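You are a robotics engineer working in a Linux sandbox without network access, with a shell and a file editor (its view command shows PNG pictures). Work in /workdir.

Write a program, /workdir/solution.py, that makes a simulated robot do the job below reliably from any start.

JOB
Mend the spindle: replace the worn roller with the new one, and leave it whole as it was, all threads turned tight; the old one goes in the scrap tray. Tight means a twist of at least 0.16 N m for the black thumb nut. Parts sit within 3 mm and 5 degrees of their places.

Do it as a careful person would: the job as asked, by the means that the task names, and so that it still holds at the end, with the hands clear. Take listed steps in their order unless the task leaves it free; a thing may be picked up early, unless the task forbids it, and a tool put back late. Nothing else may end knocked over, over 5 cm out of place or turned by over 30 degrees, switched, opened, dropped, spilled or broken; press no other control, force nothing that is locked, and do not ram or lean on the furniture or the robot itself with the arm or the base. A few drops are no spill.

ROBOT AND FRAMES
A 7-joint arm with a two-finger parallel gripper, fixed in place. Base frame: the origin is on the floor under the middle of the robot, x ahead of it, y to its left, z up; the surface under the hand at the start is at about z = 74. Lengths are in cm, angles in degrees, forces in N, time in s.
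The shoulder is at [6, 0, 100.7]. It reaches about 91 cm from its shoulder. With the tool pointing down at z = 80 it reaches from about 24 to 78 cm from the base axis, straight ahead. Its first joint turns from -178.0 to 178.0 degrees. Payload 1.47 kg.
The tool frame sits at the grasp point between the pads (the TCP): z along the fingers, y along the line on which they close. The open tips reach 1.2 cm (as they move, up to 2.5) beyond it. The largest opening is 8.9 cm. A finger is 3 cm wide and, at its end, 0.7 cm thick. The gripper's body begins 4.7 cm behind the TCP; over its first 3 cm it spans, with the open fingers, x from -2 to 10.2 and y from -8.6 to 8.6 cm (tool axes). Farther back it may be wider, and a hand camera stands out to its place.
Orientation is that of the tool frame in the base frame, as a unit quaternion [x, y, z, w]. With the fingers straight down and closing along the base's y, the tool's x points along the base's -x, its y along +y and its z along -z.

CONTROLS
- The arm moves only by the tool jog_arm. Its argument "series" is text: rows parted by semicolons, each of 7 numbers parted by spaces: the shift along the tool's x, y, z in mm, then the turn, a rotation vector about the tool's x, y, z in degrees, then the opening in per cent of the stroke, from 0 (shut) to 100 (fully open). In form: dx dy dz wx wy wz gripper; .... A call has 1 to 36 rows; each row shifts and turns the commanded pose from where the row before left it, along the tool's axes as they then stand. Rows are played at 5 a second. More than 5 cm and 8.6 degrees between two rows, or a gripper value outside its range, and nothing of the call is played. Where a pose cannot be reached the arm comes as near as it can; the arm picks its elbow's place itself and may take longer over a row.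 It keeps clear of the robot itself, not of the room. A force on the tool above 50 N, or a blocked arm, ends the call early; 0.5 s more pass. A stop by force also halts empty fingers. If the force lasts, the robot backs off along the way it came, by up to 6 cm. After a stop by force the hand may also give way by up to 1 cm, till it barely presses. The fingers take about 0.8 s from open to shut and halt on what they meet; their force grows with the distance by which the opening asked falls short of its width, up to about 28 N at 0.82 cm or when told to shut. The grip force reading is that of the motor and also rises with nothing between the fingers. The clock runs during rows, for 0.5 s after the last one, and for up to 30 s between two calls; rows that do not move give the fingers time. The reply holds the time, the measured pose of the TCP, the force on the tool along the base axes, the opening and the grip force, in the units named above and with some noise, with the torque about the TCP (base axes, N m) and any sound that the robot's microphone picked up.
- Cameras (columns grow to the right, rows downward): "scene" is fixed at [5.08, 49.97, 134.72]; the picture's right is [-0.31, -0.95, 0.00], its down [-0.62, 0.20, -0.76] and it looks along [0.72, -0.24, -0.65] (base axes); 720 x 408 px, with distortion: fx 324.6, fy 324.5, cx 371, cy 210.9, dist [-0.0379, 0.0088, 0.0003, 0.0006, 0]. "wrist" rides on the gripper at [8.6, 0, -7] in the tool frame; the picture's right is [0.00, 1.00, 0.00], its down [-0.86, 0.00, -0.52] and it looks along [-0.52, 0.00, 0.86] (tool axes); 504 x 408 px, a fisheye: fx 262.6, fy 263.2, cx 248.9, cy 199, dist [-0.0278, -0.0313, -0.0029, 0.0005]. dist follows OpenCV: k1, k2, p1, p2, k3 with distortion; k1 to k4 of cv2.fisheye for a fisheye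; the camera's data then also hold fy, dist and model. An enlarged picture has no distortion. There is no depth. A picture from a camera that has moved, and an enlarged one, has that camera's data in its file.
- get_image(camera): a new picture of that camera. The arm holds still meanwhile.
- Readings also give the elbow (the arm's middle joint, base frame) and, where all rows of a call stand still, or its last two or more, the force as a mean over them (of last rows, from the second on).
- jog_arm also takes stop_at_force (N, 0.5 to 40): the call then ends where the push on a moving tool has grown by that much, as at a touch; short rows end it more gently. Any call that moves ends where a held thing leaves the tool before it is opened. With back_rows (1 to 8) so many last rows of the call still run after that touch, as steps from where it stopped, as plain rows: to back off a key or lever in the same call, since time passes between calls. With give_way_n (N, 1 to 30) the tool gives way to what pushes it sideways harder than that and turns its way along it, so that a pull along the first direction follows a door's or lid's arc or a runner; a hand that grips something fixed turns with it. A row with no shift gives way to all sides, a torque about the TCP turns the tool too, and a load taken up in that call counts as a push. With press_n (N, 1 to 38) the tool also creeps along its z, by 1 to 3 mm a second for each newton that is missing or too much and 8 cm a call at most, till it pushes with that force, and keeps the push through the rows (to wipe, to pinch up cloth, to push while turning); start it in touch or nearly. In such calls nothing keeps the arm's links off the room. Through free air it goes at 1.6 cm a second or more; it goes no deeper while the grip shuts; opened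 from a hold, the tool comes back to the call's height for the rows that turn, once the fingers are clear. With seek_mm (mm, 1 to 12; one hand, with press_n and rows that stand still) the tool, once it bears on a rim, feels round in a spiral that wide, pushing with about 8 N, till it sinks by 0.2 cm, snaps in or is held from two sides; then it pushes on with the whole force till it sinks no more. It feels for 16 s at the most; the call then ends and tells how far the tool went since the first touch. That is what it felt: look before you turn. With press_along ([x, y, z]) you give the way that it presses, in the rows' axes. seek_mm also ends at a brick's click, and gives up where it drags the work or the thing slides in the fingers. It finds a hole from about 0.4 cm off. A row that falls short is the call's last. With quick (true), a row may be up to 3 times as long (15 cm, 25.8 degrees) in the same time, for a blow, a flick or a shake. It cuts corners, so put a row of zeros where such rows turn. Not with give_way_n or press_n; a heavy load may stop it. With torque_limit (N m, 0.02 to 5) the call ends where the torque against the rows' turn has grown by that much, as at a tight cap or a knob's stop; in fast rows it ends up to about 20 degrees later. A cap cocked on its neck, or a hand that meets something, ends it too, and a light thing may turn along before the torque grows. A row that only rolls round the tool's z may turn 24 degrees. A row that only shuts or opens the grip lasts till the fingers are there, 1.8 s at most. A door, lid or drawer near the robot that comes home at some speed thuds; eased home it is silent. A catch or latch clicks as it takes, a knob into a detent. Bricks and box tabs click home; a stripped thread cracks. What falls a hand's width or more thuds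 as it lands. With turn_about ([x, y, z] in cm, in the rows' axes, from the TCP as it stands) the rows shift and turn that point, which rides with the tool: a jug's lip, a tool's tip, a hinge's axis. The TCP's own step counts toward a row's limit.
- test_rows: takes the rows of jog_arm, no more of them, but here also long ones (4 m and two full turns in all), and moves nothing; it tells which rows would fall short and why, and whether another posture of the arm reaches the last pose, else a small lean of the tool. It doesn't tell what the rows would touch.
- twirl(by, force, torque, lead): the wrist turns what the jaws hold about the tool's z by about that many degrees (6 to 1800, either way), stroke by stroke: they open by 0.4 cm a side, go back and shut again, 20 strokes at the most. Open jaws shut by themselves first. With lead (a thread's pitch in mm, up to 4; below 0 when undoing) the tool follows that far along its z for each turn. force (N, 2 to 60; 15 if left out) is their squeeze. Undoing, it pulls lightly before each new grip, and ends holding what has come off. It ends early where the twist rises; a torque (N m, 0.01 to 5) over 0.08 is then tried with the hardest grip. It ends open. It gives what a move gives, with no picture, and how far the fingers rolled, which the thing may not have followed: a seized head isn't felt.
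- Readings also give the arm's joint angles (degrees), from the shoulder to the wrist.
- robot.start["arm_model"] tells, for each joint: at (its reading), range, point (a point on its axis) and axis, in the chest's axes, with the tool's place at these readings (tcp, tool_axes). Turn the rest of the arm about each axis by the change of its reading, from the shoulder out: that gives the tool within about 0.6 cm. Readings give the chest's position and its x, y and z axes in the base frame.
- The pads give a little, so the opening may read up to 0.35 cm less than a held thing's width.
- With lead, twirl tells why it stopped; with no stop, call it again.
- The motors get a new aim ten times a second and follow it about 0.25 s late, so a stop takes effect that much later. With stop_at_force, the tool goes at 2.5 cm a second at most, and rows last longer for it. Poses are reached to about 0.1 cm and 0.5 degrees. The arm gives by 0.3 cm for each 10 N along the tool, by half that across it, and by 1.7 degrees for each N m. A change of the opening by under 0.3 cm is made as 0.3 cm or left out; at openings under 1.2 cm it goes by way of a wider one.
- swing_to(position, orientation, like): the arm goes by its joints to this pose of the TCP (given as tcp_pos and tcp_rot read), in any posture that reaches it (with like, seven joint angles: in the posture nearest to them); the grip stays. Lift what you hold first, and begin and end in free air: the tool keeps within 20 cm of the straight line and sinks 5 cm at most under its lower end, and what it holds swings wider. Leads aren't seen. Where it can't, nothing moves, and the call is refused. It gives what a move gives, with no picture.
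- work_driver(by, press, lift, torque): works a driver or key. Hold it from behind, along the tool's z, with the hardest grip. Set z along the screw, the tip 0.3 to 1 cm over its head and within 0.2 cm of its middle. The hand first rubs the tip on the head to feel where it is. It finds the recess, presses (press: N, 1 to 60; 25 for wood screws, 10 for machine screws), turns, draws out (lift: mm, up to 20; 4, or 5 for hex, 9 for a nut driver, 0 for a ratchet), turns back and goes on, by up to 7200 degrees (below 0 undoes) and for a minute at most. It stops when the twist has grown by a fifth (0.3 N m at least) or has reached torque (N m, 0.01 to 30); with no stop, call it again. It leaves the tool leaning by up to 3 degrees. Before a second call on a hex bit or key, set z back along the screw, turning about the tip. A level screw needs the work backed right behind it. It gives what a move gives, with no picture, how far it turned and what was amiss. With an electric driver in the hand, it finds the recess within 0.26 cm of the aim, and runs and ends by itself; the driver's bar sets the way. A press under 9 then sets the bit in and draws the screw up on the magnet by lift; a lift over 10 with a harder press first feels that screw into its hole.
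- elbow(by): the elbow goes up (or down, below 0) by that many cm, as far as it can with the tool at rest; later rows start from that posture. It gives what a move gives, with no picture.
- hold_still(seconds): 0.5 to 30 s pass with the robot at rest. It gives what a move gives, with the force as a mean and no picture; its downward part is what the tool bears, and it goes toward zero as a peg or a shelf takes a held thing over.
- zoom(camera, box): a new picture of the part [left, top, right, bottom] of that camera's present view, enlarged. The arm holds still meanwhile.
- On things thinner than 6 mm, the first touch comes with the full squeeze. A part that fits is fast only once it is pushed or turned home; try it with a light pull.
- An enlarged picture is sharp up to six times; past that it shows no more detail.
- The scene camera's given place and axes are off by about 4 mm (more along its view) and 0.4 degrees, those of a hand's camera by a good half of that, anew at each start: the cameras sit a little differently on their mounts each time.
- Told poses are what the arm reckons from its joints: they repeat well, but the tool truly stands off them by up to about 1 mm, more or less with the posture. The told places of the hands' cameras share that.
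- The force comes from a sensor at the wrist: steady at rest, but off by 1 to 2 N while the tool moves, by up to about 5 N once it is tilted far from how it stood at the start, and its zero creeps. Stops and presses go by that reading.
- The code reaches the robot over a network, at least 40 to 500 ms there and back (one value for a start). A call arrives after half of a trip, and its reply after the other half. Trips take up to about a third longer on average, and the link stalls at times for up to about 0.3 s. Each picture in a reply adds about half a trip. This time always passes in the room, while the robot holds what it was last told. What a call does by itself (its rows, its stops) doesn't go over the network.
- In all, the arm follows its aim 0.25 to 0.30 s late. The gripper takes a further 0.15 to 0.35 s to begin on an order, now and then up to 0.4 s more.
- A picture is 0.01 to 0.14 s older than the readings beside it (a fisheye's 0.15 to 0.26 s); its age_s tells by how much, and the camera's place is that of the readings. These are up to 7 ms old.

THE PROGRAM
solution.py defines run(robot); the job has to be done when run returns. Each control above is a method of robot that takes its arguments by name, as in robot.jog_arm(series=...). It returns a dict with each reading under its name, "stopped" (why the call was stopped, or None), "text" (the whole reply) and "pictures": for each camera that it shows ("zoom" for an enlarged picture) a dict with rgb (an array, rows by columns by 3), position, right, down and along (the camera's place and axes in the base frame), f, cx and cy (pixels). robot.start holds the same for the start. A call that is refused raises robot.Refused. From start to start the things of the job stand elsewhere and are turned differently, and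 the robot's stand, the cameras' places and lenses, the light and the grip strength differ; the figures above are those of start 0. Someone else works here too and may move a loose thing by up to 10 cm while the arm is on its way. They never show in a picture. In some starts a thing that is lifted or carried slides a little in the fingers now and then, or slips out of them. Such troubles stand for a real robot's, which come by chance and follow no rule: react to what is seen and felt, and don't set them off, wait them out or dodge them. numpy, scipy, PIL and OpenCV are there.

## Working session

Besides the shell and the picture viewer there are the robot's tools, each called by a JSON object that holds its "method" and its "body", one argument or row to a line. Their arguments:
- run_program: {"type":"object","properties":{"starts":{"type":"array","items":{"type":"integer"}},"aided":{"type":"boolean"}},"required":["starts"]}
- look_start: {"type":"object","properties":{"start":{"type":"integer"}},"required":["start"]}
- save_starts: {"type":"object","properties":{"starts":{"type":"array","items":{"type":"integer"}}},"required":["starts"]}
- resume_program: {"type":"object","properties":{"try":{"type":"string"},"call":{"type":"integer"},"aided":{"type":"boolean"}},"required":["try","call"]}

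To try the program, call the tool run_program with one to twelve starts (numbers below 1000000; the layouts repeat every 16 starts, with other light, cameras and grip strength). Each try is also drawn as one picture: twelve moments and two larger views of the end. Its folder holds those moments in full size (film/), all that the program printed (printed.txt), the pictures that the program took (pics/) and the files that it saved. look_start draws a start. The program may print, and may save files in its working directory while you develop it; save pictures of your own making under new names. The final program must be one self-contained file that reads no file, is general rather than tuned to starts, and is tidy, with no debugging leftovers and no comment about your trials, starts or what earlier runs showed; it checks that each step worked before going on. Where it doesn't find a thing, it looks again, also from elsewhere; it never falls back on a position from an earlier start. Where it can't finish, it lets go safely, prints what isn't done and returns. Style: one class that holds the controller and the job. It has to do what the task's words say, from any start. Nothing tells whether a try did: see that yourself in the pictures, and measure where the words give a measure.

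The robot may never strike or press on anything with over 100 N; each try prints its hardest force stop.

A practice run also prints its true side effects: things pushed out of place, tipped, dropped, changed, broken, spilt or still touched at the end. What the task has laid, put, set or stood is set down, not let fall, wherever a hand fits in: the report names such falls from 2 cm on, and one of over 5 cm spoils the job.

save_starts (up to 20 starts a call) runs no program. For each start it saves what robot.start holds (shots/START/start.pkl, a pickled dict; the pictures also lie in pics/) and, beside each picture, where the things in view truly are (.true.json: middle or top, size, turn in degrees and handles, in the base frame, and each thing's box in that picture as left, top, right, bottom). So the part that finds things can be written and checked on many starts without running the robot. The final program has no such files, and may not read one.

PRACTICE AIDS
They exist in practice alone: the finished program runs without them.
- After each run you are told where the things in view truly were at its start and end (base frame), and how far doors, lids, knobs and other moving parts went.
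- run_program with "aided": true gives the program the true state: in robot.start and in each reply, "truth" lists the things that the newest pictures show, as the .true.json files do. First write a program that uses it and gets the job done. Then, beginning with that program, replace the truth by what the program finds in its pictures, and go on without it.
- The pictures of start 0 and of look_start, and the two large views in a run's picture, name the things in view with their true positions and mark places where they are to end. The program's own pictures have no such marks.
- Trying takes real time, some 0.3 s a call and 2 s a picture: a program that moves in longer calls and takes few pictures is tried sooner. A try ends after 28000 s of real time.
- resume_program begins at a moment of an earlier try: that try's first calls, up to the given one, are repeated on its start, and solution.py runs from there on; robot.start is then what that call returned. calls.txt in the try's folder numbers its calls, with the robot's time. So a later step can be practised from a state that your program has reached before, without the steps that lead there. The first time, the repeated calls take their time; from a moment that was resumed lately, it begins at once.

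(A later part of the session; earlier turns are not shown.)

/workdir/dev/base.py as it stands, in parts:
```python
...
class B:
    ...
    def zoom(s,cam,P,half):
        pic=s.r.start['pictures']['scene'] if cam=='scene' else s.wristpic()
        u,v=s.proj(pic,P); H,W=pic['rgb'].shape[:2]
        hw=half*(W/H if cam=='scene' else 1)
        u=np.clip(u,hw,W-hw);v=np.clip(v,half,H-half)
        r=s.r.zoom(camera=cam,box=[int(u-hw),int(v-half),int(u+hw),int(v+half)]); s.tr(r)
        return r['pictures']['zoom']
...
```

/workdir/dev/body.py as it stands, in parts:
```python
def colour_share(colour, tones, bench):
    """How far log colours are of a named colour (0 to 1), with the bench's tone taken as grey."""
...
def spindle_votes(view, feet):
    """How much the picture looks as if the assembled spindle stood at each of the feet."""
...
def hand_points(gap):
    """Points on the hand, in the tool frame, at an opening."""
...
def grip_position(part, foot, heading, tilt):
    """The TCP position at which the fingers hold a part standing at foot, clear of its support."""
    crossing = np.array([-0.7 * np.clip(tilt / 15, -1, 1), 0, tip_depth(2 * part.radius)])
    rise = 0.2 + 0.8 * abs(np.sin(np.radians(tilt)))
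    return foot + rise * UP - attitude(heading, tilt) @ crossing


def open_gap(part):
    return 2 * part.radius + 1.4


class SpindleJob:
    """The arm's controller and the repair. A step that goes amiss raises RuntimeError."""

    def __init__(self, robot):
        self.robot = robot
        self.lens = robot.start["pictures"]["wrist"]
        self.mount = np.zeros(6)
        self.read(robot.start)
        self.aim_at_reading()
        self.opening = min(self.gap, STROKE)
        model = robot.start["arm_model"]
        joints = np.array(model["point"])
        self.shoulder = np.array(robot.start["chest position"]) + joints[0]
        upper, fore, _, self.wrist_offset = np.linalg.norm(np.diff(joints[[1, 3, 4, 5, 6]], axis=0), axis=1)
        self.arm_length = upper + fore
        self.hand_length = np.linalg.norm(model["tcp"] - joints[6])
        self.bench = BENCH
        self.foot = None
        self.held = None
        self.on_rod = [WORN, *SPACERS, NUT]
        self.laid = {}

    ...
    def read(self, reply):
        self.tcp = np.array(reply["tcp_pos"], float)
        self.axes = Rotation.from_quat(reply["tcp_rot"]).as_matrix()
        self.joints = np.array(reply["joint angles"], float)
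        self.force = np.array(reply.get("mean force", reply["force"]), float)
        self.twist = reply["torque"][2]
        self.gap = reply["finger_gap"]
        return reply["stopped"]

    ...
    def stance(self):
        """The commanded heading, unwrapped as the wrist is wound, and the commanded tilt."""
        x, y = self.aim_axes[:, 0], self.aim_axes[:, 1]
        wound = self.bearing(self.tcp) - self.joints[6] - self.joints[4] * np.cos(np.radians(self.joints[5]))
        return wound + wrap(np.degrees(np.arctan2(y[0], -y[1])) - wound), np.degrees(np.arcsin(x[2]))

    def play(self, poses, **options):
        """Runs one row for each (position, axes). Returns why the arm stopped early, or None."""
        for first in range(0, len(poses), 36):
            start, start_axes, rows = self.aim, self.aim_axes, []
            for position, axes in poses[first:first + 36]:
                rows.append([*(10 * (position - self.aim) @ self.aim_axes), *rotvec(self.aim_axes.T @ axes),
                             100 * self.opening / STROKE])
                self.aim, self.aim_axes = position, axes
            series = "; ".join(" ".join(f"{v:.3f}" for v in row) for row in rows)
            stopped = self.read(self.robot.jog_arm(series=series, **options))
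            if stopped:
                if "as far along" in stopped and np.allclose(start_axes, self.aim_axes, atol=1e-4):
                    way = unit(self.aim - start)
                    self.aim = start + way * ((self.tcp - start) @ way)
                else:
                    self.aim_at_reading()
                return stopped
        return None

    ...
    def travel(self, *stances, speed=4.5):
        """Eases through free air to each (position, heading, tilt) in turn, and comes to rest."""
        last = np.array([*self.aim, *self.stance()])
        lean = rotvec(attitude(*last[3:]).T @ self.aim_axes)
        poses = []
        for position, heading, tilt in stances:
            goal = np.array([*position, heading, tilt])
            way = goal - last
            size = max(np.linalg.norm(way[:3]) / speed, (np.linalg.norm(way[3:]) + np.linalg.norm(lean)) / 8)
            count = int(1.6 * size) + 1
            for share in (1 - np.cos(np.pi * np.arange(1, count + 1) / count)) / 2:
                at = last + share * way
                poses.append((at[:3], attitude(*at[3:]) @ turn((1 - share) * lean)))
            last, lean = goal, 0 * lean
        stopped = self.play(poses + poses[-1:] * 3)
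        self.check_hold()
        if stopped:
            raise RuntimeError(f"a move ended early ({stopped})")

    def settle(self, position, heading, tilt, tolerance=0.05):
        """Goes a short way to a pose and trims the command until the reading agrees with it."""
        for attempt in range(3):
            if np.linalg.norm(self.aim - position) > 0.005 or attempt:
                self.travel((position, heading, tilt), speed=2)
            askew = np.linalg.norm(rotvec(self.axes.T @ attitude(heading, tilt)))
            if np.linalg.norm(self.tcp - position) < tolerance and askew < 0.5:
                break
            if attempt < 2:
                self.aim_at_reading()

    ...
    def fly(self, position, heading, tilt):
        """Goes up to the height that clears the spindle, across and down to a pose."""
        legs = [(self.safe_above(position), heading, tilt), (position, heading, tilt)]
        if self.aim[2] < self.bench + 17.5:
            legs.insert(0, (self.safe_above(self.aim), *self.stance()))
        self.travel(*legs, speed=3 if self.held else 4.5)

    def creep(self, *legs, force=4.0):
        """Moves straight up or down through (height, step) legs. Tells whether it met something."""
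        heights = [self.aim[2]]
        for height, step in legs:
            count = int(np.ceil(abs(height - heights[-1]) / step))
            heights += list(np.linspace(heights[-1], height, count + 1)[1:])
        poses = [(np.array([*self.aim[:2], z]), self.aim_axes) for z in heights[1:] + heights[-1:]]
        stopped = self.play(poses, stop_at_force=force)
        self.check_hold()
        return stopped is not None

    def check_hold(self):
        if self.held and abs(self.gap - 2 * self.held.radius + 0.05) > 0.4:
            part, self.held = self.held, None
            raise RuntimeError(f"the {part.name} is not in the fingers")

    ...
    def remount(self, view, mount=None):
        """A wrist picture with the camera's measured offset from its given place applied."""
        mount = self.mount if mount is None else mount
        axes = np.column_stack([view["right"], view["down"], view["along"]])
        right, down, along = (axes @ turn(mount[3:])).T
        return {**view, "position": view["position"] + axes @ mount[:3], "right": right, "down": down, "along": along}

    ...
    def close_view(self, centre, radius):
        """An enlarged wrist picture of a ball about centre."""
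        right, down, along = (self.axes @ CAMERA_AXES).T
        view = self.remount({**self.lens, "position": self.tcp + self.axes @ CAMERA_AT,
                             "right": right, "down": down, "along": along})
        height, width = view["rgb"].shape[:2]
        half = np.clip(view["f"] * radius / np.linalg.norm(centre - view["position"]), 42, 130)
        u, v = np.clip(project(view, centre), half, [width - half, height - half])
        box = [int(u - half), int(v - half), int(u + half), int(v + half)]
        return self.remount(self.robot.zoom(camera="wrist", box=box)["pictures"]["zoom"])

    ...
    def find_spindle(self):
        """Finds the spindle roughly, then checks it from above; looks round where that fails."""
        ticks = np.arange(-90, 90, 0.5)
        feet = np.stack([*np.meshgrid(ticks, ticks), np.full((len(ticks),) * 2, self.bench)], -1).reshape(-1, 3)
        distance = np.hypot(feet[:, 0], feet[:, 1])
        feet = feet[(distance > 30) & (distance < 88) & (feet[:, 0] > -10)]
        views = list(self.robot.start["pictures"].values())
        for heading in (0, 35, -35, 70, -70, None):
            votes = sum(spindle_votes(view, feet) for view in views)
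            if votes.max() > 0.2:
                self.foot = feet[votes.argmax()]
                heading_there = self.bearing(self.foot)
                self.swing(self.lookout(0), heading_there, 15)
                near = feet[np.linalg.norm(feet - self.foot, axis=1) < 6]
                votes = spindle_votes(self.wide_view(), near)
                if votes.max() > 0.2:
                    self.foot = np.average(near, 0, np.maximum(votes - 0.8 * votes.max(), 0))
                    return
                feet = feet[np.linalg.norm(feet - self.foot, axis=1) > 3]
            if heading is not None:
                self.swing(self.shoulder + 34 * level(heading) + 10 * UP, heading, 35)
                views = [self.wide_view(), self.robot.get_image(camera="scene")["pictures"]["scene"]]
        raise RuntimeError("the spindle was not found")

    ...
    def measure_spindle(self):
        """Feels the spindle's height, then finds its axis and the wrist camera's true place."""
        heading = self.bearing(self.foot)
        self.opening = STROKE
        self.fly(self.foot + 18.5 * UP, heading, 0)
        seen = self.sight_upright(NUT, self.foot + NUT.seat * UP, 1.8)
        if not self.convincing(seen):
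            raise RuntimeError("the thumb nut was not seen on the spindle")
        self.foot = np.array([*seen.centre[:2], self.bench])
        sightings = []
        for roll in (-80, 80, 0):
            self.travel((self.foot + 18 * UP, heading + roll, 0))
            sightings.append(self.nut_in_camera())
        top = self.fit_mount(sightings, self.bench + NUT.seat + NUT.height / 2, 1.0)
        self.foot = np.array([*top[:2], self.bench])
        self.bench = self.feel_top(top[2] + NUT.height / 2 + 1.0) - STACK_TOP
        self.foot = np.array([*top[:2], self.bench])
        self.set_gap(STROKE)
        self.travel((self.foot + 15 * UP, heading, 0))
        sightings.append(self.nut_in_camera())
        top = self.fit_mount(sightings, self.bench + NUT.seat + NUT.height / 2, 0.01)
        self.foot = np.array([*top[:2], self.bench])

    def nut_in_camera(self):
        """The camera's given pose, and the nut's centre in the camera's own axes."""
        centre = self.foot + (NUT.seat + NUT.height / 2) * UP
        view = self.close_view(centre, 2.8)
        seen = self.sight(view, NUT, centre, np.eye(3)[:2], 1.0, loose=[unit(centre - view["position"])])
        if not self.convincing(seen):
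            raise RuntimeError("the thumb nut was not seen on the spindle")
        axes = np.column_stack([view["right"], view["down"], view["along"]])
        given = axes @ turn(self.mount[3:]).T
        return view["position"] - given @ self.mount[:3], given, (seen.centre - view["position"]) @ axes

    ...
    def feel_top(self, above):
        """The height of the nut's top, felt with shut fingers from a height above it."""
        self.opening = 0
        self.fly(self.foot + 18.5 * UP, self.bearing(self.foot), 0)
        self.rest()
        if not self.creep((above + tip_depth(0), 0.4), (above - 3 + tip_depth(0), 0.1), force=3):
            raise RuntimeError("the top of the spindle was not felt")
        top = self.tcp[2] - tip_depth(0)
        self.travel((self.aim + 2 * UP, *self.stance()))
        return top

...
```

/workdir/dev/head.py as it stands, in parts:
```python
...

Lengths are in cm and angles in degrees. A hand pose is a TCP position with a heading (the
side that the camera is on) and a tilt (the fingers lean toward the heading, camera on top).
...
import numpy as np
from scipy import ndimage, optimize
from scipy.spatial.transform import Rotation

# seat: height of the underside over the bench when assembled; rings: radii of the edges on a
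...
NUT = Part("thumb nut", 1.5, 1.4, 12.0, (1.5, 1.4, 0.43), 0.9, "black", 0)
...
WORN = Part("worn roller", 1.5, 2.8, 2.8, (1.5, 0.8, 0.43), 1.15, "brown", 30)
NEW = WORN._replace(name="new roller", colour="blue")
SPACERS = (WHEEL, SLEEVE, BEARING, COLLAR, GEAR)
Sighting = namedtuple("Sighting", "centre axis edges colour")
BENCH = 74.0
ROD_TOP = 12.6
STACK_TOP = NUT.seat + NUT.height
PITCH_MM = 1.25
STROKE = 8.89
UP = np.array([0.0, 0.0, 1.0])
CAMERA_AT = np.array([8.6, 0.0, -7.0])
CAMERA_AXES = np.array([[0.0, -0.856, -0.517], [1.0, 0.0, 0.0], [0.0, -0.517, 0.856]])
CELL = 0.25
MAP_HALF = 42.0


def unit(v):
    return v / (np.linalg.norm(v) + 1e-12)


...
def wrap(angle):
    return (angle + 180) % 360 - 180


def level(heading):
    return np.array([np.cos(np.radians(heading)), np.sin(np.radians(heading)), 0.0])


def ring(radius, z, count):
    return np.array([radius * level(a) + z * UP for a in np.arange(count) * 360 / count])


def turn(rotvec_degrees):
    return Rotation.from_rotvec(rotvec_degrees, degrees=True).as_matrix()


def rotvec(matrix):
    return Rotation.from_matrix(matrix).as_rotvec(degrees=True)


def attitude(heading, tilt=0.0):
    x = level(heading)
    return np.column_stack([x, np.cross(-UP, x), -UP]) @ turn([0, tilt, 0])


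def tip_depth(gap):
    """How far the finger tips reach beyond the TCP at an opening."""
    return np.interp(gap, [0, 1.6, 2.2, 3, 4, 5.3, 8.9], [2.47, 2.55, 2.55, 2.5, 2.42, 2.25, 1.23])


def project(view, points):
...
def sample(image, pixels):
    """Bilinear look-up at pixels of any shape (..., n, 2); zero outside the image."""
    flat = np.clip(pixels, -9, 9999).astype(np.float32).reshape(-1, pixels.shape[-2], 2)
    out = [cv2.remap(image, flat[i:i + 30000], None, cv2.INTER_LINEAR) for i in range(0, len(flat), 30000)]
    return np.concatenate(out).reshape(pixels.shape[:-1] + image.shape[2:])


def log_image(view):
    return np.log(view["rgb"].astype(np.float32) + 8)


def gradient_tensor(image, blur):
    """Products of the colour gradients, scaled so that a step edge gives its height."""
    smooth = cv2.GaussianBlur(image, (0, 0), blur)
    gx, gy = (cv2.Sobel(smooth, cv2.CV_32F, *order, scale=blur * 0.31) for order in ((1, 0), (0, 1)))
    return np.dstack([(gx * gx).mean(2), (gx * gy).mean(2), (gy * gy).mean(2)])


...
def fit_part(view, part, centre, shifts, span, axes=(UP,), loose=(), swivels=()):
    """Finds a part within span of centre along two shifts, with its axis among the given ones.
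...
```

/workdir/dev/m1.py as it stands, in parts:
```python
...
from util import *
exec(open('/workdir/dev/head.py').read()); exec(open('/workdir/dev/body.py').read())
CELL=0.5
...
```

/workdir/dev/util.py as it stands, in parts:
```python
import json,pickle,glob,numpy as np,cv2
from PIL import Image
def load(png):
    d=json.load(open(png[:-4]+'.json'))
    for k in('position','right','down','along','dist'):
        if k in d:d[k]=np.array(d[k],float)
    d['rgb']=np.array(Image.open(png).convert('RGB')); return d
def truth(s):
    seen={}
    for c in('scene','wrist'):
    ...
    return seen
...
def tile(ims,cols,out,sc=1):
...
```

View /workdir/pics/a.png

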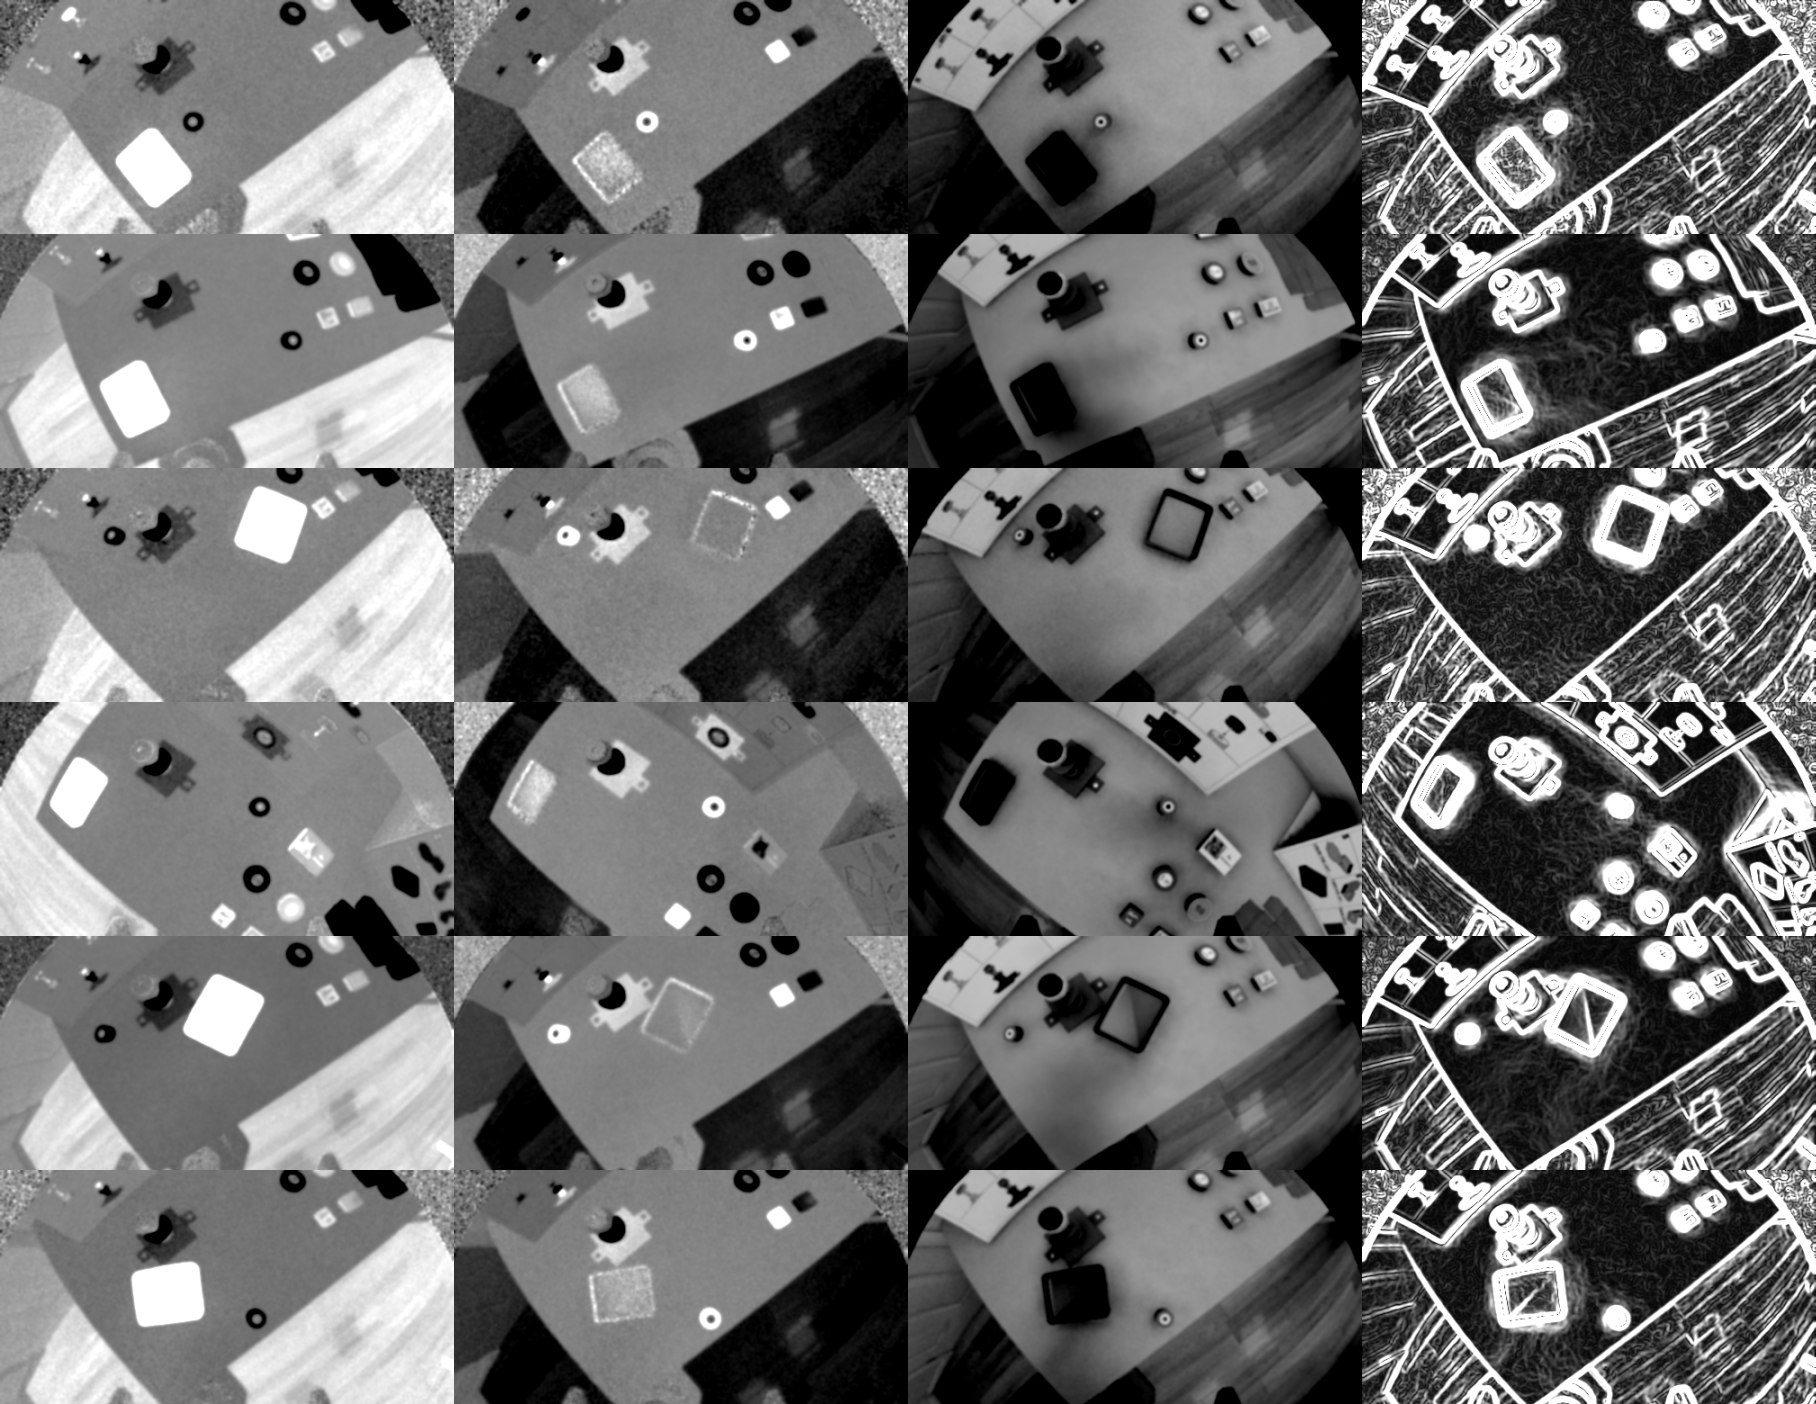

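```bash
cd /workdir && python3 - <<'E'
import re
h=open('dev/head.py').read()
h=h.replace("from scipy import ndimage, optimize\n","from scipy import ndimage, optimize\nfrom scipy.spatial import ConvexHull, cKDTree\n")
h=h.replace("CELL = 0.25\nMAP_HALF = 42.0\n","CELL = 0.5\nMAP_HALF = 45.0\nPLATE_TOP = 0.6\nTRAY_FLOOR = 0.4\nTRAY_RIM = 2.5\nLEAFLET_SLOPE = 2.2\nTIGHT = 0.22\n")
open('dev/head.py','w').write(h)
b=open('dev/body.py').read()
top=b[:b.index('class SpindleJob')]
open('dev/mid.py','w').write(top)
E
cat >> dev/mid.py <<'E'
def largest(mask):
    labels, count = ndimage.label(mask)
    return labels == 1 + np.argmax(np.bincount(labels.ravel(), minlength=2)[1:])


def hull(mask):
    filled = np.zeros(mask.shape, np.uint8)
    if mask.any():
        cv2.fillConvexPoly(filled, cv2.convexHull(np.argwhere(mask)[:, ::-1].astype(np.int32)), 1)
    return filled > 0


def margin(mask):
    """For each map cell, the distance to the nearest cell outside the mask."""
    return CELL * ndimage.distance_transform_edt(mask)


E
cat > dev/job.py <<'E'
class SpindleJob:
    """The arm's controller and the repair. A step that goes amiss raises RuntimeError."""

    def __init__(self, robot):
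        self.robot = robot
        self.lens = robot.start["pictures"]["wrist"]
        self.mount = np.zeros(6)
        self.read(robot.start)
        self.aim_at_reading()
        self.opening = min(self.gap, STROKE)
        model = robot.start["arm_model"]
        joints = np.array(model["point"])
        self.shoulder = np.array(robot.start["chest position"]) + joints[0]
        upper, fore, _, self.wrist_offset = np.linalg.norm(np.diff(joints[[1, 3, 4, 5, 6]], axis=0), axis=1)
        self.arm_length = upper + fore
        self.hand_length = np.linalg.norm(model["tcp"] - joints[6])
        self.bench = BENCH
        self.foot = self.bench_tone = self.cells = self.tray = None
        self.views, self.bare, self.ever_bare, self.heights = [], None, False, None
        self.rod_for_tilt = {}
        self.on_rod = [WORN, *SPACERS, NUT]
        self.laid = {}
        self.lost_at = {}
        self.held = self.held_at = self.held_tilt = None

    # ------------------------------------------------------------------ moving

    def read(self, reply):
        self.tcp = np.array(reply["tcp_pos"], float)
        self.axes = Rotation.from_quat(reply["tcp_rot"]).as_matrix()
        self.joints = np.array(reply["joint angles"], float)
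        self.force = np.array(reply.get("mean force", reply["force"]), float)
        self.twist = reply["torque"][2]
        self.gap = reply["finger_gap"]
        return reply["stopped"]

    def aim_at_reading(self):
        self.aim, self.aim_axes = self.tcp.copy(), self.axes.copy()

    def bearing(self, point):
        return np.degrees(np.arctan2(point[1] - self.shoulder[1], point[0] - self.shoulder[0]))

    def stance(self):
        """The commanded heading, unwrapped as the wrist is wound, and the commanded tilt."""
        x, y = self.aim_axes[:, 0], self.aim_axes[:, 1]
        wound = self.bearing(self.tcp) - self.joints[6] - self.joints[4] * np.cos(np.radians(self.joints[5]))
        return wound + wrap(np.degrees(np.arctan2(y[0], -y[1])) - wound), np.degrees(np.arcsin(x[2]))

    def play(self, poses, **options):
        """Runs one row for each (position, axes). Returns why the arm stopped early, or None."""
        for first in range(0, len(poses), 36):
            start, start_axes, rows = self.aim, self.aim_axes, []
            for position, axes in poses[first:first + 36]:
                rows.append([*(10 * (position - self.aim) @ self.aim_axes), *rotvec(self.aim_axes.T @ axes),
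                             100 * self.opening / STROKE])
                self.aim, self.aim_axes = position, axes
            series = "; ".join(" ".join(f"{v:.3f}" for v in row) for row in rows)
            stopped = self.read(self.robot.jog_arm(series=series, **options))
            if stopped:
                if "as far along" in stopped and np.allclose(start_axes, self.aim_axes, atol=1e-4):
                    way = unit(self.aim - start)
                    self.aim = start + way * ((self.tcp - start) @ way)
                else:
                    self.aim_at_reading()
                return stopped
        return None

    def rest(self, rows=3, **options):
        return self.play([(self.aim, self.aim_axes)] * rows, **options)

    def set_gap(self, gap):
        self.opening = min(gap, STROKE)
        self.rest(1)
        self.rest(2)

    def travel(self, *stances, speed=4.5):
        """Eases through free air to each (position, heading, tilt) in turn, and comes to rest."""
        last = np.array([*self.aim, *self.stance()])
        lean = rotvec(attitude(*last[3:]).T @ self.aim_axes)
        poses = []
        for position, heading, tilt in stances:
            goal = np.array([*position, heading, tilt])
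            way = goal - last
            size = max(np.linalg.norm(way[:3]) / speed, (np.linalg.norm(way[3:]) + np.linalg.norm(lean)) / 8)
            count = int(1.6 * size) + 1
            for share in (1 - np.cos(np.pi * np.arange(1, count + 1) / count)) / 2:
                at = last + share * way
                poses.append((at[:3], attitude(*at[3:]) @ turn((1 - share) * lean)))
            last, lean = goal, 0 * lean
        stopped = self.play(poses + poses[-1:] * 3)
        self.check_hold()
        if stopped:
            raise RuntimeError(f"a move ended early ({stopped})")

    def settle(self, position, heading, tilt, tolerance=0.05):
        """Goes a short way to a pose and trims the command until the reading agrees with it."""
        for attempt in range(3):
            if attempt:
                self.aim_at_reading()
            self.travel((position, heading, tilt), speed=2)
            askew = np.linalg.norm(rotvec(self.axes.T @ attitude(heading, tilt)))
            if np.linalg.norm(self.tcp - position) < tolerance and askew < 0.5:
                break

    def safe_above(self, position):
        return np.array([*position[:2], max(position[2], self.bench + 18)])

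    def fly(self, position, heading, tilt):
        """Goes up to the height that clears the spindle, across and down to a pose."""
        legs = [(self.safe_above(position), heading, tilt), (position, heading, tilt)]
        if self.aim[2] < self.bench + 17.5:
            legs.insert(0, (self.safe_above(self.aim), *self.stance()))
        self.travel(*legs, speed=3 if self.held else 4.5)

    def creep(self, *legs, force=4.0):
        """Moves straight up or down through (height, step) legs. Tells whether it met something."""
        heights = [self.aim[2]]
        for height, step in legs:
            count = int(np.ceil(abs(height - heights[-1]) / step))
            heights += list(np.linspace(heights[-1], height, count + 1)[1:])
        poses = [(np.array([*self.aim[:2], z]), self.aim_axes) for z in heights[1:] + heights[-1:]]
        stopped = self.play(poses, stop_at_force=force)
        self.check_hold()
        return stopped is not None

    def swing(self, position, heading, tilt):
        axes = attitude(heading, tilt)
        self.read(self.robot.swing_to(position=position.tolist(), orientation=Rotation.from_matrix(axes).as_quat().tolist(),
                                      like=[float(self.bearing(position)), 10, 0, 90, 0, 60, 0]))
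        self.aim, self.aim_axes = position, axes
        self.rest()

    def reaches(self, position, axes, spare=0.5):
        z = axes[:, 2]
        flange = position - self.hand_length * z
        back = self.shoulder - flange
        wrist = flange + self.wrist_offset * unit(back - z * (back @ z))
        return np.linalg.norm(wrist - self.shoulder) < self.arm_length - spare and np.hypot(*position[:2]) > 28

    # ------------------------------------------------------------------ holding

    def check_hold(self):
        if self.held and abs(self.gap - 2 * self.held.radius + 0.05) > 0.4:
            part, self.held = self.held, None
            self.lost_at[part] = self.tcp
            raise RuntimeError(f"the {part.name} is not in the fingers")

    def take_hold(self, part, centre, upright_tilt):
        """Shuts on a part; upright_tilt is the hand's tilt at which the part will stand upright."""
        self.set_gap(0)
        self.laid.pop(part, None)
        self.held, self.held_tilt = part, upright_tilt
        self.held_at = (centre - self.tcp) @ self.axes * [1, 0, 1]
        self.check_hold()

    def let_go(self):
        part, self.held = self.held, None
        self.set_gap(open_gap(part))

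    def held_foot(self):
        return self.tcp + self.axes @ self.held_at - self.held.height / 2 * UP

    def carry_pose(self, foot, heading):
        """The pose that stands the held part at foot, as nearly upright as the camera allows."""
        tilt = max(self.held_tilt, -25)
        return foot + self.held.height / 2 * UP - attitude(heading, tilt) @ self.held_at, heading, tilt

    def look_in_hand(self):
        """Finds where the held part now sits in the fingers."""
        part = self.held
        x, y, z = self.axes.T
        centre = self.tcp + self.axes @ self.held_at
        view = self.close_view(centre, np.hypot(part.radius, part.height / 2) + 1.2)
        axes = [self.axes @ attitude(0, self.held_tilt + angle)[2] for angle in range(-30, 31, 5)]
        seen = self.sight(view, part, centre, [x, z], 1.2, axes=axes, loose=[y], swivels=[y])
        if not self.convincing(seen):
            self.rest()
            self.check_hold()
            return
        axis = seen.axis @ self.axes
        tilt = np.degrees(np.arctan2(axis[0], -axis[2]))
        self.held_at = (seen.centre - self.tcp) @ self.axes
        if abs(tilt - self.held_tilt) > 2.5:
            self.held_tilt = tilt

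    # ------------------------------------------------------------------ seeing

    def remount(self, view):
        """A wrist picture with the camera's measured offset from its given place applied."""
        axes = np.column_stack([view["right"], view["down"], view["along"]])
        right, down, along = (axes @ turn(self.mount[3:])).T
        return {**view, "position": view["position"] + axes @ self.mount[:3], "right": right, "down": down, "along": along}

    def wide_view(self):
        """A wrist picture, with masks of what it shows past the hand and of the bare bench."""
        view = self.remount(self.robot.get_image(camera="wrist")["pictures"]["wrist"])
        image = log_image(view)
        if self.bench_tone is None:
            return view
        tones = cv2.GaussianBlur(image, (0, 0), 1.2) - self.bench_tone
        tensor = gradient_tensor(image, 1.5)
        rows, columns = np.indices(image.shape[:2])
        tips = project(view, self.tcp + self.axes @ [2.2, 0, tip_depth(self.gap)])
        shown = (np.hypot(columns - view["cx"], rows - view["cy"]) < 0.93 * view["f"]) & (rows < tips[1])
        tint = np.hypot(tones[..., 0] - tones[..., 1], tones[..., 2] - tones[..., 1])
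        bare = largest(shown & (tint < 0.08) & (tones.mean(2) > -1) & (tensor[..., 0] + tensor[..., 2] < 0.09 ** 2))
        paper = shown & ~bare & (tint < 0.12) & (tones.mean(2) > 0.05)
        red = shown & (tones[..., 0] - tones[..., 1] > 0.45) & (tones[..., 2] - tones[..., 1] > -0.25)
        return {**view, "masks": np.dstack([shown, bare, paper, red]).astype(np.float32)}

    def close_view(self, centre, radius):
        """An enlarged wrist picture of a ball about centre."""
        right, down, along = (self.axes @ CAMERA_AXES).T
        view = self.remount({**self.lens, "position": self.tcp + self.axes @ CAMERA_AT,
                             "right": right, "down": down, "along": along})
        height, width = view["rgb"].shape[:2]
        half = np.clip(view["f"] * radius / np.linalg.norm(centre - view["position"]), 42, 130)
        u, v = np.clip(project(view, centre), half, [width - half, height - half])
        box = [int(u - half), int(v - half), int(u + half), int(v + half)]
        return self.remount(self.robot.zoom(camera="wrist", box=box)["pictures"]["zoom"])

    def sight(self, view, part, centre, shifts, span, **freedom):
        centre, axis, edges = fit_part(view, part, centre, shifts, span, **freedom)
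        eye = view["position"] - centre
        face = axis if axis @ eye > 0 else -axis
        u = unit(np.cross(face, eye))
        c, s, _ = ring(part.band, 0, 24).T[..., None]
        band = centre + face * part.height / 2 + c * u + s * np.cross(face, u)
        tones = sample(log_image(view), project(view, band))
        return Sighting(centre, axis, edges, colour_share(part.colour, tones, self.bench_tone).mean())

    def sight_upright(self, part, centre, span):
        """Looks for a part that stands with its middle within span of centre."""
        view = self.close_view(centre, np.hypot(part.radius, part.height / 2) + span + 0.3)
        return self.sight(view, part, centre, np.eye(3)[:2], span, loose=[unit(centre - view["position"])])

    def sight_on_rod(self, part):
        """The sighting of a part on its seat on the rod, or None."""
        centre = self.foot + (part.seat + part.height / 2) * UP
        seen = self.sight_upright(part, centre, 0.4)
        return seen if self.convincing(seen) and np.linalg.norm(seen.centre - centre) < 0.5 else None

    @staticmethod
    def convincing(sighting):
        return sighting.edges > 0.22 and sighting.colour > 0.15

    # ------------------------------------------------------------------ the spindle's place

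    def find_spindle(self):
        """Finds the spindle roughly, then checks it from above; looks round where that fails."""
        ticks = np.arange(-90, 90, 0.5)
        feet = np.stack([*np.meshgrid(ticks, ticks), np.full((len(ticks),) * 2, self.bench)], -1).reshape(-1, 3)
        distance = np.hypot(feet[:, 0], feet[:, 1])
        feet = feet[(distance > 30) & (distance < 88) & (feet[:, 0] > -10)]
        views = list(self.robot.start["pictures"].values())
        for heading in (0, 35, -35, 70, -70, None):
            votes = sum(spindle_votes(view, feet) for view in views)
            if votes.max() > 0.2:
                self.foot = feet[votes.argmax()]
                self.swing(self.lookout(15, 0), self.bearing(self.foot), 15)
                near = feet[np.linalg.norm(feet - self.foot, axis=1) < 6]
                view = self.wide_view()
                votes = spindle_votes(view, near)
                if votes.max() > 0.2:
                    self.foot = np.average(near, 0, np.maximum(votes - 0.8 * votes.max(), 0))
                    around = np.vstack([ring(radius, 0, 60) for radius in (7.5, 9, 11)])
                    self.bench_tone = np.median(sample(log_image(view), project(view, self.foot + around)), 0)
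                    return
                feet = feet[np.linalg.norm(feet - self.foot, axis=1) > 3]
            if heading is not None:
                self.swing(self.shoulder + 34 * level(heading) + 10 * UP, heading, 35)
                views = [self.wide_view(), self.robot.get_image(camera="scene")["pictures"]["scene"]]
        raise RuntimeError("the spindle was not found")

    def lookout(self, back, sideways):
        heading = self.bearing(self.foot)
        return self.foot - back * level(heading) + sideways * level(heading + 90) + 31 * UP

    def measure_spindle(self):
        """Feels the spindle's height, then finds its axis and the wrist camera's true place."""
        heading = self.bearing(self.foot)
        self.opening = STROKE
        self.fly(self.foot + 18.5 * UP, heading, 0)
        seen = self.sight_upright(NUT, self.foot + (NUT.seat + NUT.height / 2) * UP, 1.8)
        if not self.convincing(seen):
            raise RuntimeError("the thumb nut was not seen on the spindle")
        self.foot = np.array([*seen.centre[:2], self.bench])
        sightings = []
        for roll in (-80, 80, 0):
            self.travel((self.foot + 18 * UP, heading + roll, 0))
            sightings.append(self.nut_in_camera())
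        top = self.fit_mount(sightings, self.bench + NUT.seat + NUT.height / 2, 1.0)
        self.foot = np.array([*top[:2], self.bench])
        self.bench = self.feel_top(top[2] + NUT.height / 2 + 1.0) - STACK_TOP
        self.foot = np.array([*top[:2], self.bench])
        self.set_gap(STROKE)
        self.travel((self.foot + 15 * UP, heading, 0))
        self.rest()
        sightings.append(self.nut_in_camera())
        top = self.fit_mount(sightings, self.bench + NUT.seat + NUT.height / 2, 0.01)
        self.foot = np.array([*top[:2], self.bench])
        ticks = np.arange(-MAP_HALF, MAP_HALF, CELL)
        self.cells = self.foot + np.stack([*np.meshgrid(ticks, ticks), np.zeros((len(ticks),) * 2)], -1)

    def nut_in_camera(self):
        """The camera's given pose, and the nut's centre in the camera's own axes."""
        centre = self.foot + (NUT.seat + NUT.height / 2) * UP
        view = self.close_view(centre, 2.8)
        seen = self.sight(view, NUT, centre, np.eye(3)[:2], 1.0, loose=[unit(centre - view["position"])])
        if seen.edges < 0.3:
            raise RuntimeError("the thumb nut was not seen on the spindle")
        axes = np.column_stack([view["right"], view["down"], view["along"]])
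        given = axes @ turn(self.mount[3:]).T
        return view["position"] - given @ self.mount[:3], given, (seen.centre - view["position"]) @ axes

    def fit_mount(self, sightings, height, height_doubt):
        def residuals(x):
            out = [x[:3] / 0.4, x[3:6] / 0.3, [(x[8] - height) / height_doubt]]
            for position, axes, seen in sightings:
                miss = ((x[6:] - position) @ axes - x[:3]) @ turn(x[3:6]) - seen
                depth = miss @ unit(seen)
                out += [(miss - depth * unit(seen)) / 0.01, [depth / 0.06]]
            return np.concatenate(out)

        x = optimize.least_squares(residuals, [*self.mount, *self.foot[:2], height], loss="soft_l1", f_scale=2).x
        self.mount = x[:6]
        return x[6:]

    def feel_top(self, above):
        """The height of the nut's top, felt with shut fingers from a height above it."""
        self.opening = 0
        self.fly(self.foot + 18.5 * UP, self.bearing(self.foot), 0)
        self.rest()
        if not self.creep((above + tip_depth(0), 0.4), (above - 3 + tip_depth(0), 0.1), force=3):
            raise RuntimeError("the top of the spindle was not felt")
        top = self.tcp[2] - tip_depth(0)
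        self.travel((self.aim + 2 * UP, *self.stance()))
        return top

    # ------------------------------------------------------------------ the bench

    def distance_from(self, point):
        return np.linalg.norm(self.cells[..., :2] - point[:2], axis=2)

    def on_map(self, views, height):
        """For each map cell at a height: how many views show it, and show it bare, papery or red."""
        return np.moveaxis(sum(sample(v["masks"], project(v, self.cells + height * UP)) > 0.6 for v in views), 2, 0)

    def survey(self, stations=((15, -10, 15), (14, 0, 32), (15, 10, 15))):
        """Maps the bench from (back, sideways, tilt) stations: where it is bare, how high the rest is."""
        if not self.held:
            self.opening = STROKE
        self.views = []
        for back, sideways, tilt in stations:
            self.fly(self.lookout(back, sideways), self.bearing(self.foot), tilt)
            self.views.append(self.wide_view())
        self.draw_map()

    def draw_map(self):
        shown, bare, _, red = self.on_map(self.views, 1.0)
        self.bare = bare > 0
        self.heights = 3.0 * ((shown > 0) & ~self.bare & hull(self.bare))
        plate = (self.distance_from(self.foot) < 7.5) & (red == 0)
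        self.heights[plate] = np.minimum(self.heights[plate], PLATE_TOP)
        self.heights[margin(red > 0) > 1.6] = TRAY_FLOOR
        _, bare, paper, _ = self.on_map(self.views, 0.0)
        sheets, count = ndimage.label(ndimage.binary_closing(margin((paper > 0) & (bare == 0)) > CELL, iterations=4))
        for label in range(1, count + 1):
            if np.sum(sheets == label) * CELL ** 2 > 40:
                sheet = hull(sheets == label)
                front = self.cells[sheet][self.distance_from(self.foot)[sheet].argmin()]
                rise = 1.5 + LEAFLET_SLOPE * (self.cells[sheet] - front) @ unit(front - self.foot)
                self.heights[sheet] = np.clip(rise, self.heights[sheet], 28)
        self.tray = self.find_tray(self.views)

    def find_tray(self, views):
        """The middle of the tray's floor, if the views show the whole tray."""
        shown, _, _, red = self.on_map(views, TRAY_RIM)
        tray = largest(2 * red > shown)
        if tray.sum() * CELL ** 2 < 50:
            return None
        middle, size, _ = cv2.minAreaRect(self.cells[tray][:, :2].astype(np.float32))
        whole = 7.5 < min(size) < 11 and 9.5 < max(size) < 13
        return np.array([*middle, self.bench + TRAY_FLOOR]) if whole else None

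    def obstacles(self, part, centre):
        """A search tree of points that fill all things but the part, which is at centre."""
        heights = np.where((self.distance_from(centre) < part.radius + 1.0) & (self.heights <= 3), 0, self.heights)
        columns = [(self.foot, 0.5, ROD_TOP), (self.foot, 1.3, WORN.seat)]
        columns += [(self.foot, p.radius, p.seat + p.height) for p in self.on_rod]
        columns += [(at.centre, p.radius, at.centre[2] + p.height / 2 - self.bench)
                    for p, at in self.laid.items() if p != part]
        for at, radius, top in columns:
            heights = np.maximum(heights, top * (self.distance_from(at) < radius + 0.1))
        return cKDTree(np.vstack([self.cells[heights > z] + z * UP for z in np.arange(0.3, 28, 0.6)]))

    def roomiest(self, part, centre, poses):
        """Of some hand poses at a part, the reachable one with most room, and that room."""
        tree = self.obstacles(part, centre)
        hand = hand_points(open_gap(part))
        best = (-np.inf, None, 0.0)
        for position, heading, tilt in poses:
            axes = attitude(heading, tilt)
            if self.reaches(position, axes) and self.reaches(self.safe_above(position), axes):
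                room = min(tree.query(position + hand @ axes.T, distance_upper_bound=2.5)[0].min(), 2.5)
                merit = room - abs(heading - self.bearing(position)) / 250
                best = max(best, (merit, (position, heading, tilt), room), key=lambda option: option[0])
        return best[1:]

    def headings(self, point):
        return self.bearing(point) + np.arange(-120, 121, 15)

    def parking_pose(self):
        """A pose that stands the held part on bare bench near the spindle, with room to take it again."""
        part = self.held
        room = margin(self.bare)
        for other, at in self.laid.items():
            room = np.minimum(room, self.distance_from(at.centre) - other.radius)
        room = np.minimum(room, margin(hull(self.bare)) - 2) - part.radius
        from_spindle = self.distance_from(self.foot)
        outward = self.distance_from(self.shoulder) - np.linalg.norm((self.foot - self.shoulder)[:2])
        cost = from_spindle + 6 * np.maximum(3.2 - room, 0) + np.maximum(outward, 0)
        cost[(room < 1.5) | (from_spindle < 10) | (margin(self.heights < 4) < 7)] = np.inf
        for _ in range(30):
            if not np.isfinite(cost.min()):
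                break
            foot = self.cells.reshape(-1, 3)[cost.argmin()]
            pose, room = self.roomiest(part, foot, [self.carry_pose(foot, h) for h in self.headings(foot)])
            if room > 1.2:
                return foot, pose
            cost[self.distance_from(foot) < 2] = np.inf
        raise RuntimeError(f"there is no room to set the {part.name} down")

    def candidates(self, part):
        """Places in the last survey that have the part's colour, the likeliest first."""
        band = ring(part.band, part.height, 10)
        votes = count = 0
        for view in self.views:
            pixels = project(view, self.cells[:, :, None] + band)
            shown, bare = np.moveaxis(sample(view["masks"], pixels)[..., :2], -1, 0)
            share = colour_share(part.colour, sample(log_image(view), pixels), self.bench_tone)
            votes, count = votes + (share * shown * (1 - bare)).sum(2), count + shown.sum(2)
        votes = votes / np.maximum(count, len(band)) * (margin(~hull(self.bare)) < 1) * (self.heights < 6)
        votes *= np.where(self.ever_bare, 1, 0.5) * (self.distance_from(self.foot) > 2)
        for other, at in self.laid.items():
            votes[self.distance_from(at.centre) < other.radius] *= 0.3
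        while votes.max() > 0.12:
            foot = self.cells.reshape(-1, 3)[votes.argmax()]
            yield foot + part.height / 2 * UP
            votes[self.distance_from(foot) < 2.5] = 0

    def look_down_on(self, point):
        """Brings the camera about a hand's length over a point, clear of all things."""
        heading = self.bearing(point)
        self.opening = STROKE
        self.fly(self.safe_above(point - 6 * level(heading)), heading, 20)

    def search(self, part):
        """Looks for a part on the rod, if it was lost there, and all over the bench."""
        if part in self.lost_at and np.linalg.norm((self.lost_at[part] - self.foot)[:2]) < 5:
            self.opening = STROKE
            self.fly(self.foot + 18 * UP, self.bearing(self.foot), 0)
            if self.sight_on_rod(part):
                self.on_rod.append(part)
                return
        for stations in (((15, -10, 15), (14, 0, 32), (15, 10, 15)), ((18, -22, 30), (20, 0, 5), (18, 22, 30))):
            self.survey(stations)
            for centre in itertools.islice(self.candidates(part), 4):
                self.look_down_on(centre)
                seen = self.sight_upright(part, centre, 1.5)
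                if self.convincing(seen):
                    self.laid[part] = seen
                    return
        raise RuntimeError(f"the {part.name} was not found")

    # ------------------------------------------------------------------ taking and setting down

    def take(self, part):
        """Gets a part into the fingers, from wherever it is."""
        if self.held and self.held != part:
            self.park()
        if self.held:
            return
        if part not in self.on_rod and part not in self.laid:
            self.search(part)
        if part in self.on_rod:
            self.take_off(part)
        else:
            self.fetch(part)

    def look_again(self, part, span):
        """Updates where a part on the bench stands; forgets its place where it is gone."""
        seen = self.sight_upright(part, self.laid.pop(part).centre, span)
        if not self.convincing(seen):
            raise RuntimeError(f"the {part.name} is no longer where it was")
        self.laid[part] = seen
        return seen.centre

    def grip_pose(self, part):
        centre = self.laid[part].centre
        foot = centre - part.height / 2 * UP
        foot[2] = self.bench if foot[2] < self.bench + 0.3 else foot[2]
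        pose, room = self.roomiest(part, centre, [(grip_position(part, foot, heading, part.tilt), heading, part.tilt)
                                                  for heading in self.headings(foot)])
        if pose is None:
            raise RuntimeError(f"the {part.name} is out of reach")
        return pose

    def fetch(self, part):
        self.opening = open_gap(part)
        for _ in range(3):
            position, heading, tilt = self.grip_pose(part)
            self.fly(position + 6 * UP, heading, tilt)
            expected = self.laid[part].centre
            shift = (self.look_again(part, 1.5) - expected) * [1, 1, 0]
            if np.linalg.norm(shift) < 0.8:
                break
        self.travel((position + shift + (part.height + 1) * UP, heading, tilt))
        if self.creep((position[2], 0.4)):
            self.laid.pop(part)
            raise RuntimeError(f"the fingers met something at the {part.name}")
        centre = self.look_again(part, 0.8)
        self.take_hold(part, centre, tilt)
        self.travel((self.aim + 3 * UP, heading, tilt), speed=1.5)

    def set_down(self, foot, pose):
        """Lowers the held part at a pose until it stands, lets go and looks where it is."""
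        part = self.held
        position, heading, tilt = pose
        self.fly(position + 4 * UP, heading, tilt)
        if not self.creep((position[2] + 0.8, 0.45), (position[2] - 1.0, 0.15), force=3):
            raise RuntimeError(f"the {part.name} met no support")
        if self.tcp[2] > position[2] + 1.2:
            self.creep((position[2] + 4, 0.45), force=10)
            self.survey()
            raise RuntimeError(f"something is in the way of the {part.name}")
        self.let_go()
        self.laid[part] = Sighting(foot + part.height / 2 * UP, UP, 0, 0)
        self.travel((self.aim + 5 * UP, heading, tilt), speed=2)
        self.look_again(part, 1.5)

    def park(self):
        """Stands the held part on the bench, at a spot that is seen to be bare."""
        for _ in range(5):
            foot, pose = self.parking_pose()
            position, heading, tilt = pose
            self.fly(self.safe_above(position - max(tilt, 0) / 3.5 * level(heading)), heading, tilt)
            shown, bare, _, _ = self.on_map([self.wide_view()], 0.0)
            taken = (shown > bare) & (self.distance_from(foot) < self.held.radius + 1.5)
            if taken.sum() < 3:
                return self.set_down(foot, pose)
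            self.survey()
            self.bare &= ~taken
        raise RuntimeError(f"no bare spot was found for the {self.held.name}")

    # ------------------------------------------------------------------ work on the rod

    def take_off(self, part):
        """Takes the topmost part off the rod."""
        heading, tilt = self.bearing(self.foot), part.tilt
        self.opening = open_gap(part)
        position = grip_position(part, self.foot + part.seat * UP, heading, tilt)
        self.fly(self.safe_above(position), heading, tilt)
        if self.creep((position[2], 0.5), force=6):
            raise RuntimeError(f"the fingers met something at the {part.name}")
        seen = self.sight_on_rod(part)
        if not seen:
            self.on_rod.remove(part)
            self.lost_at[part] = self.tcp
            raise RuntimeError(f"the {part.name} is not on the rod")
        if tilt:
            self.rod_for_tilt[tilt] = np.array([*seen.centre[:2], self.bench])
        rod = self.rod_for_tilt.get(tilt, self.foot)
        self.settle(grip_position(part, rod + part.seat * UP, heading, tilt), heading, tilt)
        if part == NUT:
            self.unscrew()
            seat = rod + (ROD_TOP - 0.1) * UP
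        else:
            seat = rod + part.seat * UP
        self.on_rod.remove(part)
        self.take_hold(part, seat + part.height / 2 * UP, tilt)
        self.lift_off()

    def lift_off(self):
        """Draws the held part straight up until it is clear of the rod."""
        for _ in range(4):
            rise = self.bench + ROD_TOP + 1.5 - self.held_foot()[2]
            if not self.creep((self.tcp[2] + rise, 0.5), force=12):
                return
            self.aim_at_reading()
        part = self.held
        self.let_go()
        self.on_rod.append(part)
        raise RuntimeError(f"the {part.name} does not come off the rod")

    def twirl(self, **options):
        stopped = self.read(self.robot.twirl(force=20, **options)) or ""
        self.aim_at_reading()
        return stopped

    def unscrew(self):
        for _ in range(6):
            if "come off" in self.twirl(by=-720, lead=-PITCH_MM):
                return
        raise RuntimeError("the thumb nut does not come off its thread")

    def over_rod(self, clearance):
        """Brings the held part's hole over the rod, by where the part is seen in the fingers."""
        part = self.held
        above = self.rod_for_tilt.get(part.tilt, self.foot) + (ROD_TOP + clearance) * UP
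        heading = self.bearing(self.foot)
        for _ in range(4):
            before = self.carry_pose(above, heading)
            self.look_in_hand()
            pose = self.carry_pose(above, heading)
            if not -10 < self.held_tilt - part.tilt + (0 if part.tilt == 0 else -6) < 20:
                self.park()
                raise RuntimeError(f"the {part.name} sat askew in the fingers")
            self.settle(*pose)
            if np.linalg.norm(pose[0] - before[0]) < 0.25 and abs(pose[2] - before[2]) < 3:
                return

    def slide_on(self):
        """Lowers the held part over the rod until it meets something. Returns its height then."""
        part = self.held
        offset = self.tcp[2] - self.held_foot()[2] + self.bench
        legs = [(ROD_TOP - 0.6, 0.12), (part.seat + 0.5, 0.45), (part.seat - 0.4, 0.12)]
        height = self.held_foot()[2] - self.bench
        self.creep(*[(z + offset, step) for z, step in legs if z < height])
        return self.held_foot()[2] - self.bench

    def feel_for_hole(self):
        self.rest(6, press_n=6, seek_mm=4, press_along=(-UP @ self.aim_axes).tolist())
        self.aim_at_reading()
        self.check_hold()

    def put_on(self, part):
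        """Slides a part down the rod to its seat and checks that it is there."""
        if self.on_rod[-1:] == [part]:
            return
        self.take(part)
        self.fly(*self.carry_pose(self.foot + (ROD_TOP + 2.5) * UP, self.bearing(self.foot)))
        for attempt in range(4):
            self.over_rod(0.7)
            height = self.slide_on()
            if attempt and height > ROD_TOP - 0.4:
                self.feel_for_hole()
                height = self.held_foot()[2] - self.bench
            for _ in range(4):
                if part.seat + 0.4 < height < ROD_TOP - 0.4:
                    self.aim_at_reading()
                    height = self.slide_on()
            if height < min(part.seat + 1.0, ROD_TOP - 0.6):
                break
            self.lift_off()
        else:
            self.park()
            raise RuntimeError(f"the {part.name} does not go on the rod")
        self.let_go()
        self.creep((self.aim[2] + 1.5, 0.5), force=10)
        if not self.sight_on_rod(part):
            self.lost_at[part] = self.tcp
            raise RuntimeError(f"the {part.name} is not on its seat")
        self.on_rod.append(part)

    def roll(self, angle, step=20.0, **options):
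        """Rolls the hand about its own axis; clockwise, seen from above, for angles over zero."""
        count = int(np.ceil(abs(angle) / step))
        poses = [(self.aim, self.aim_axes @ turn([0, 0, angle * i / count])) for i in range(1, count + 1)]
        stopped = self.play(poses + poses[-1:] * 2, **options)
        self.aim_at_reading()
        return stopped

    def start_nut(self):
        """Sets the nut on the rod and turns it until a light pull shows that the thread has caught."""
        self.take(NUT)
        self.fly(*self.carry_pose(self.foot + (ROD_TOP + 2.5) * UP, self.bearing(self.foot)))
        self.over_rod(0.7)
        self.slide_on()
        self.held = None
        self.on_rod.append(NUT)

    def tighten_nut(self):
        if NUT not in self.on_rod:
            self.start_nut()
        for _ in range(5):
            if "torque" in self.twirl(by=720, lead=PITCH_MM, torque=TIGHT):
                break
        else:
            raise RuntimeError("the thumb nut does not come tight")
        self.set_gap(open_gap(NUT))

    # ------------------------------------------------------------------ the job

    def strip(self, part):
        if part not in self.laid:
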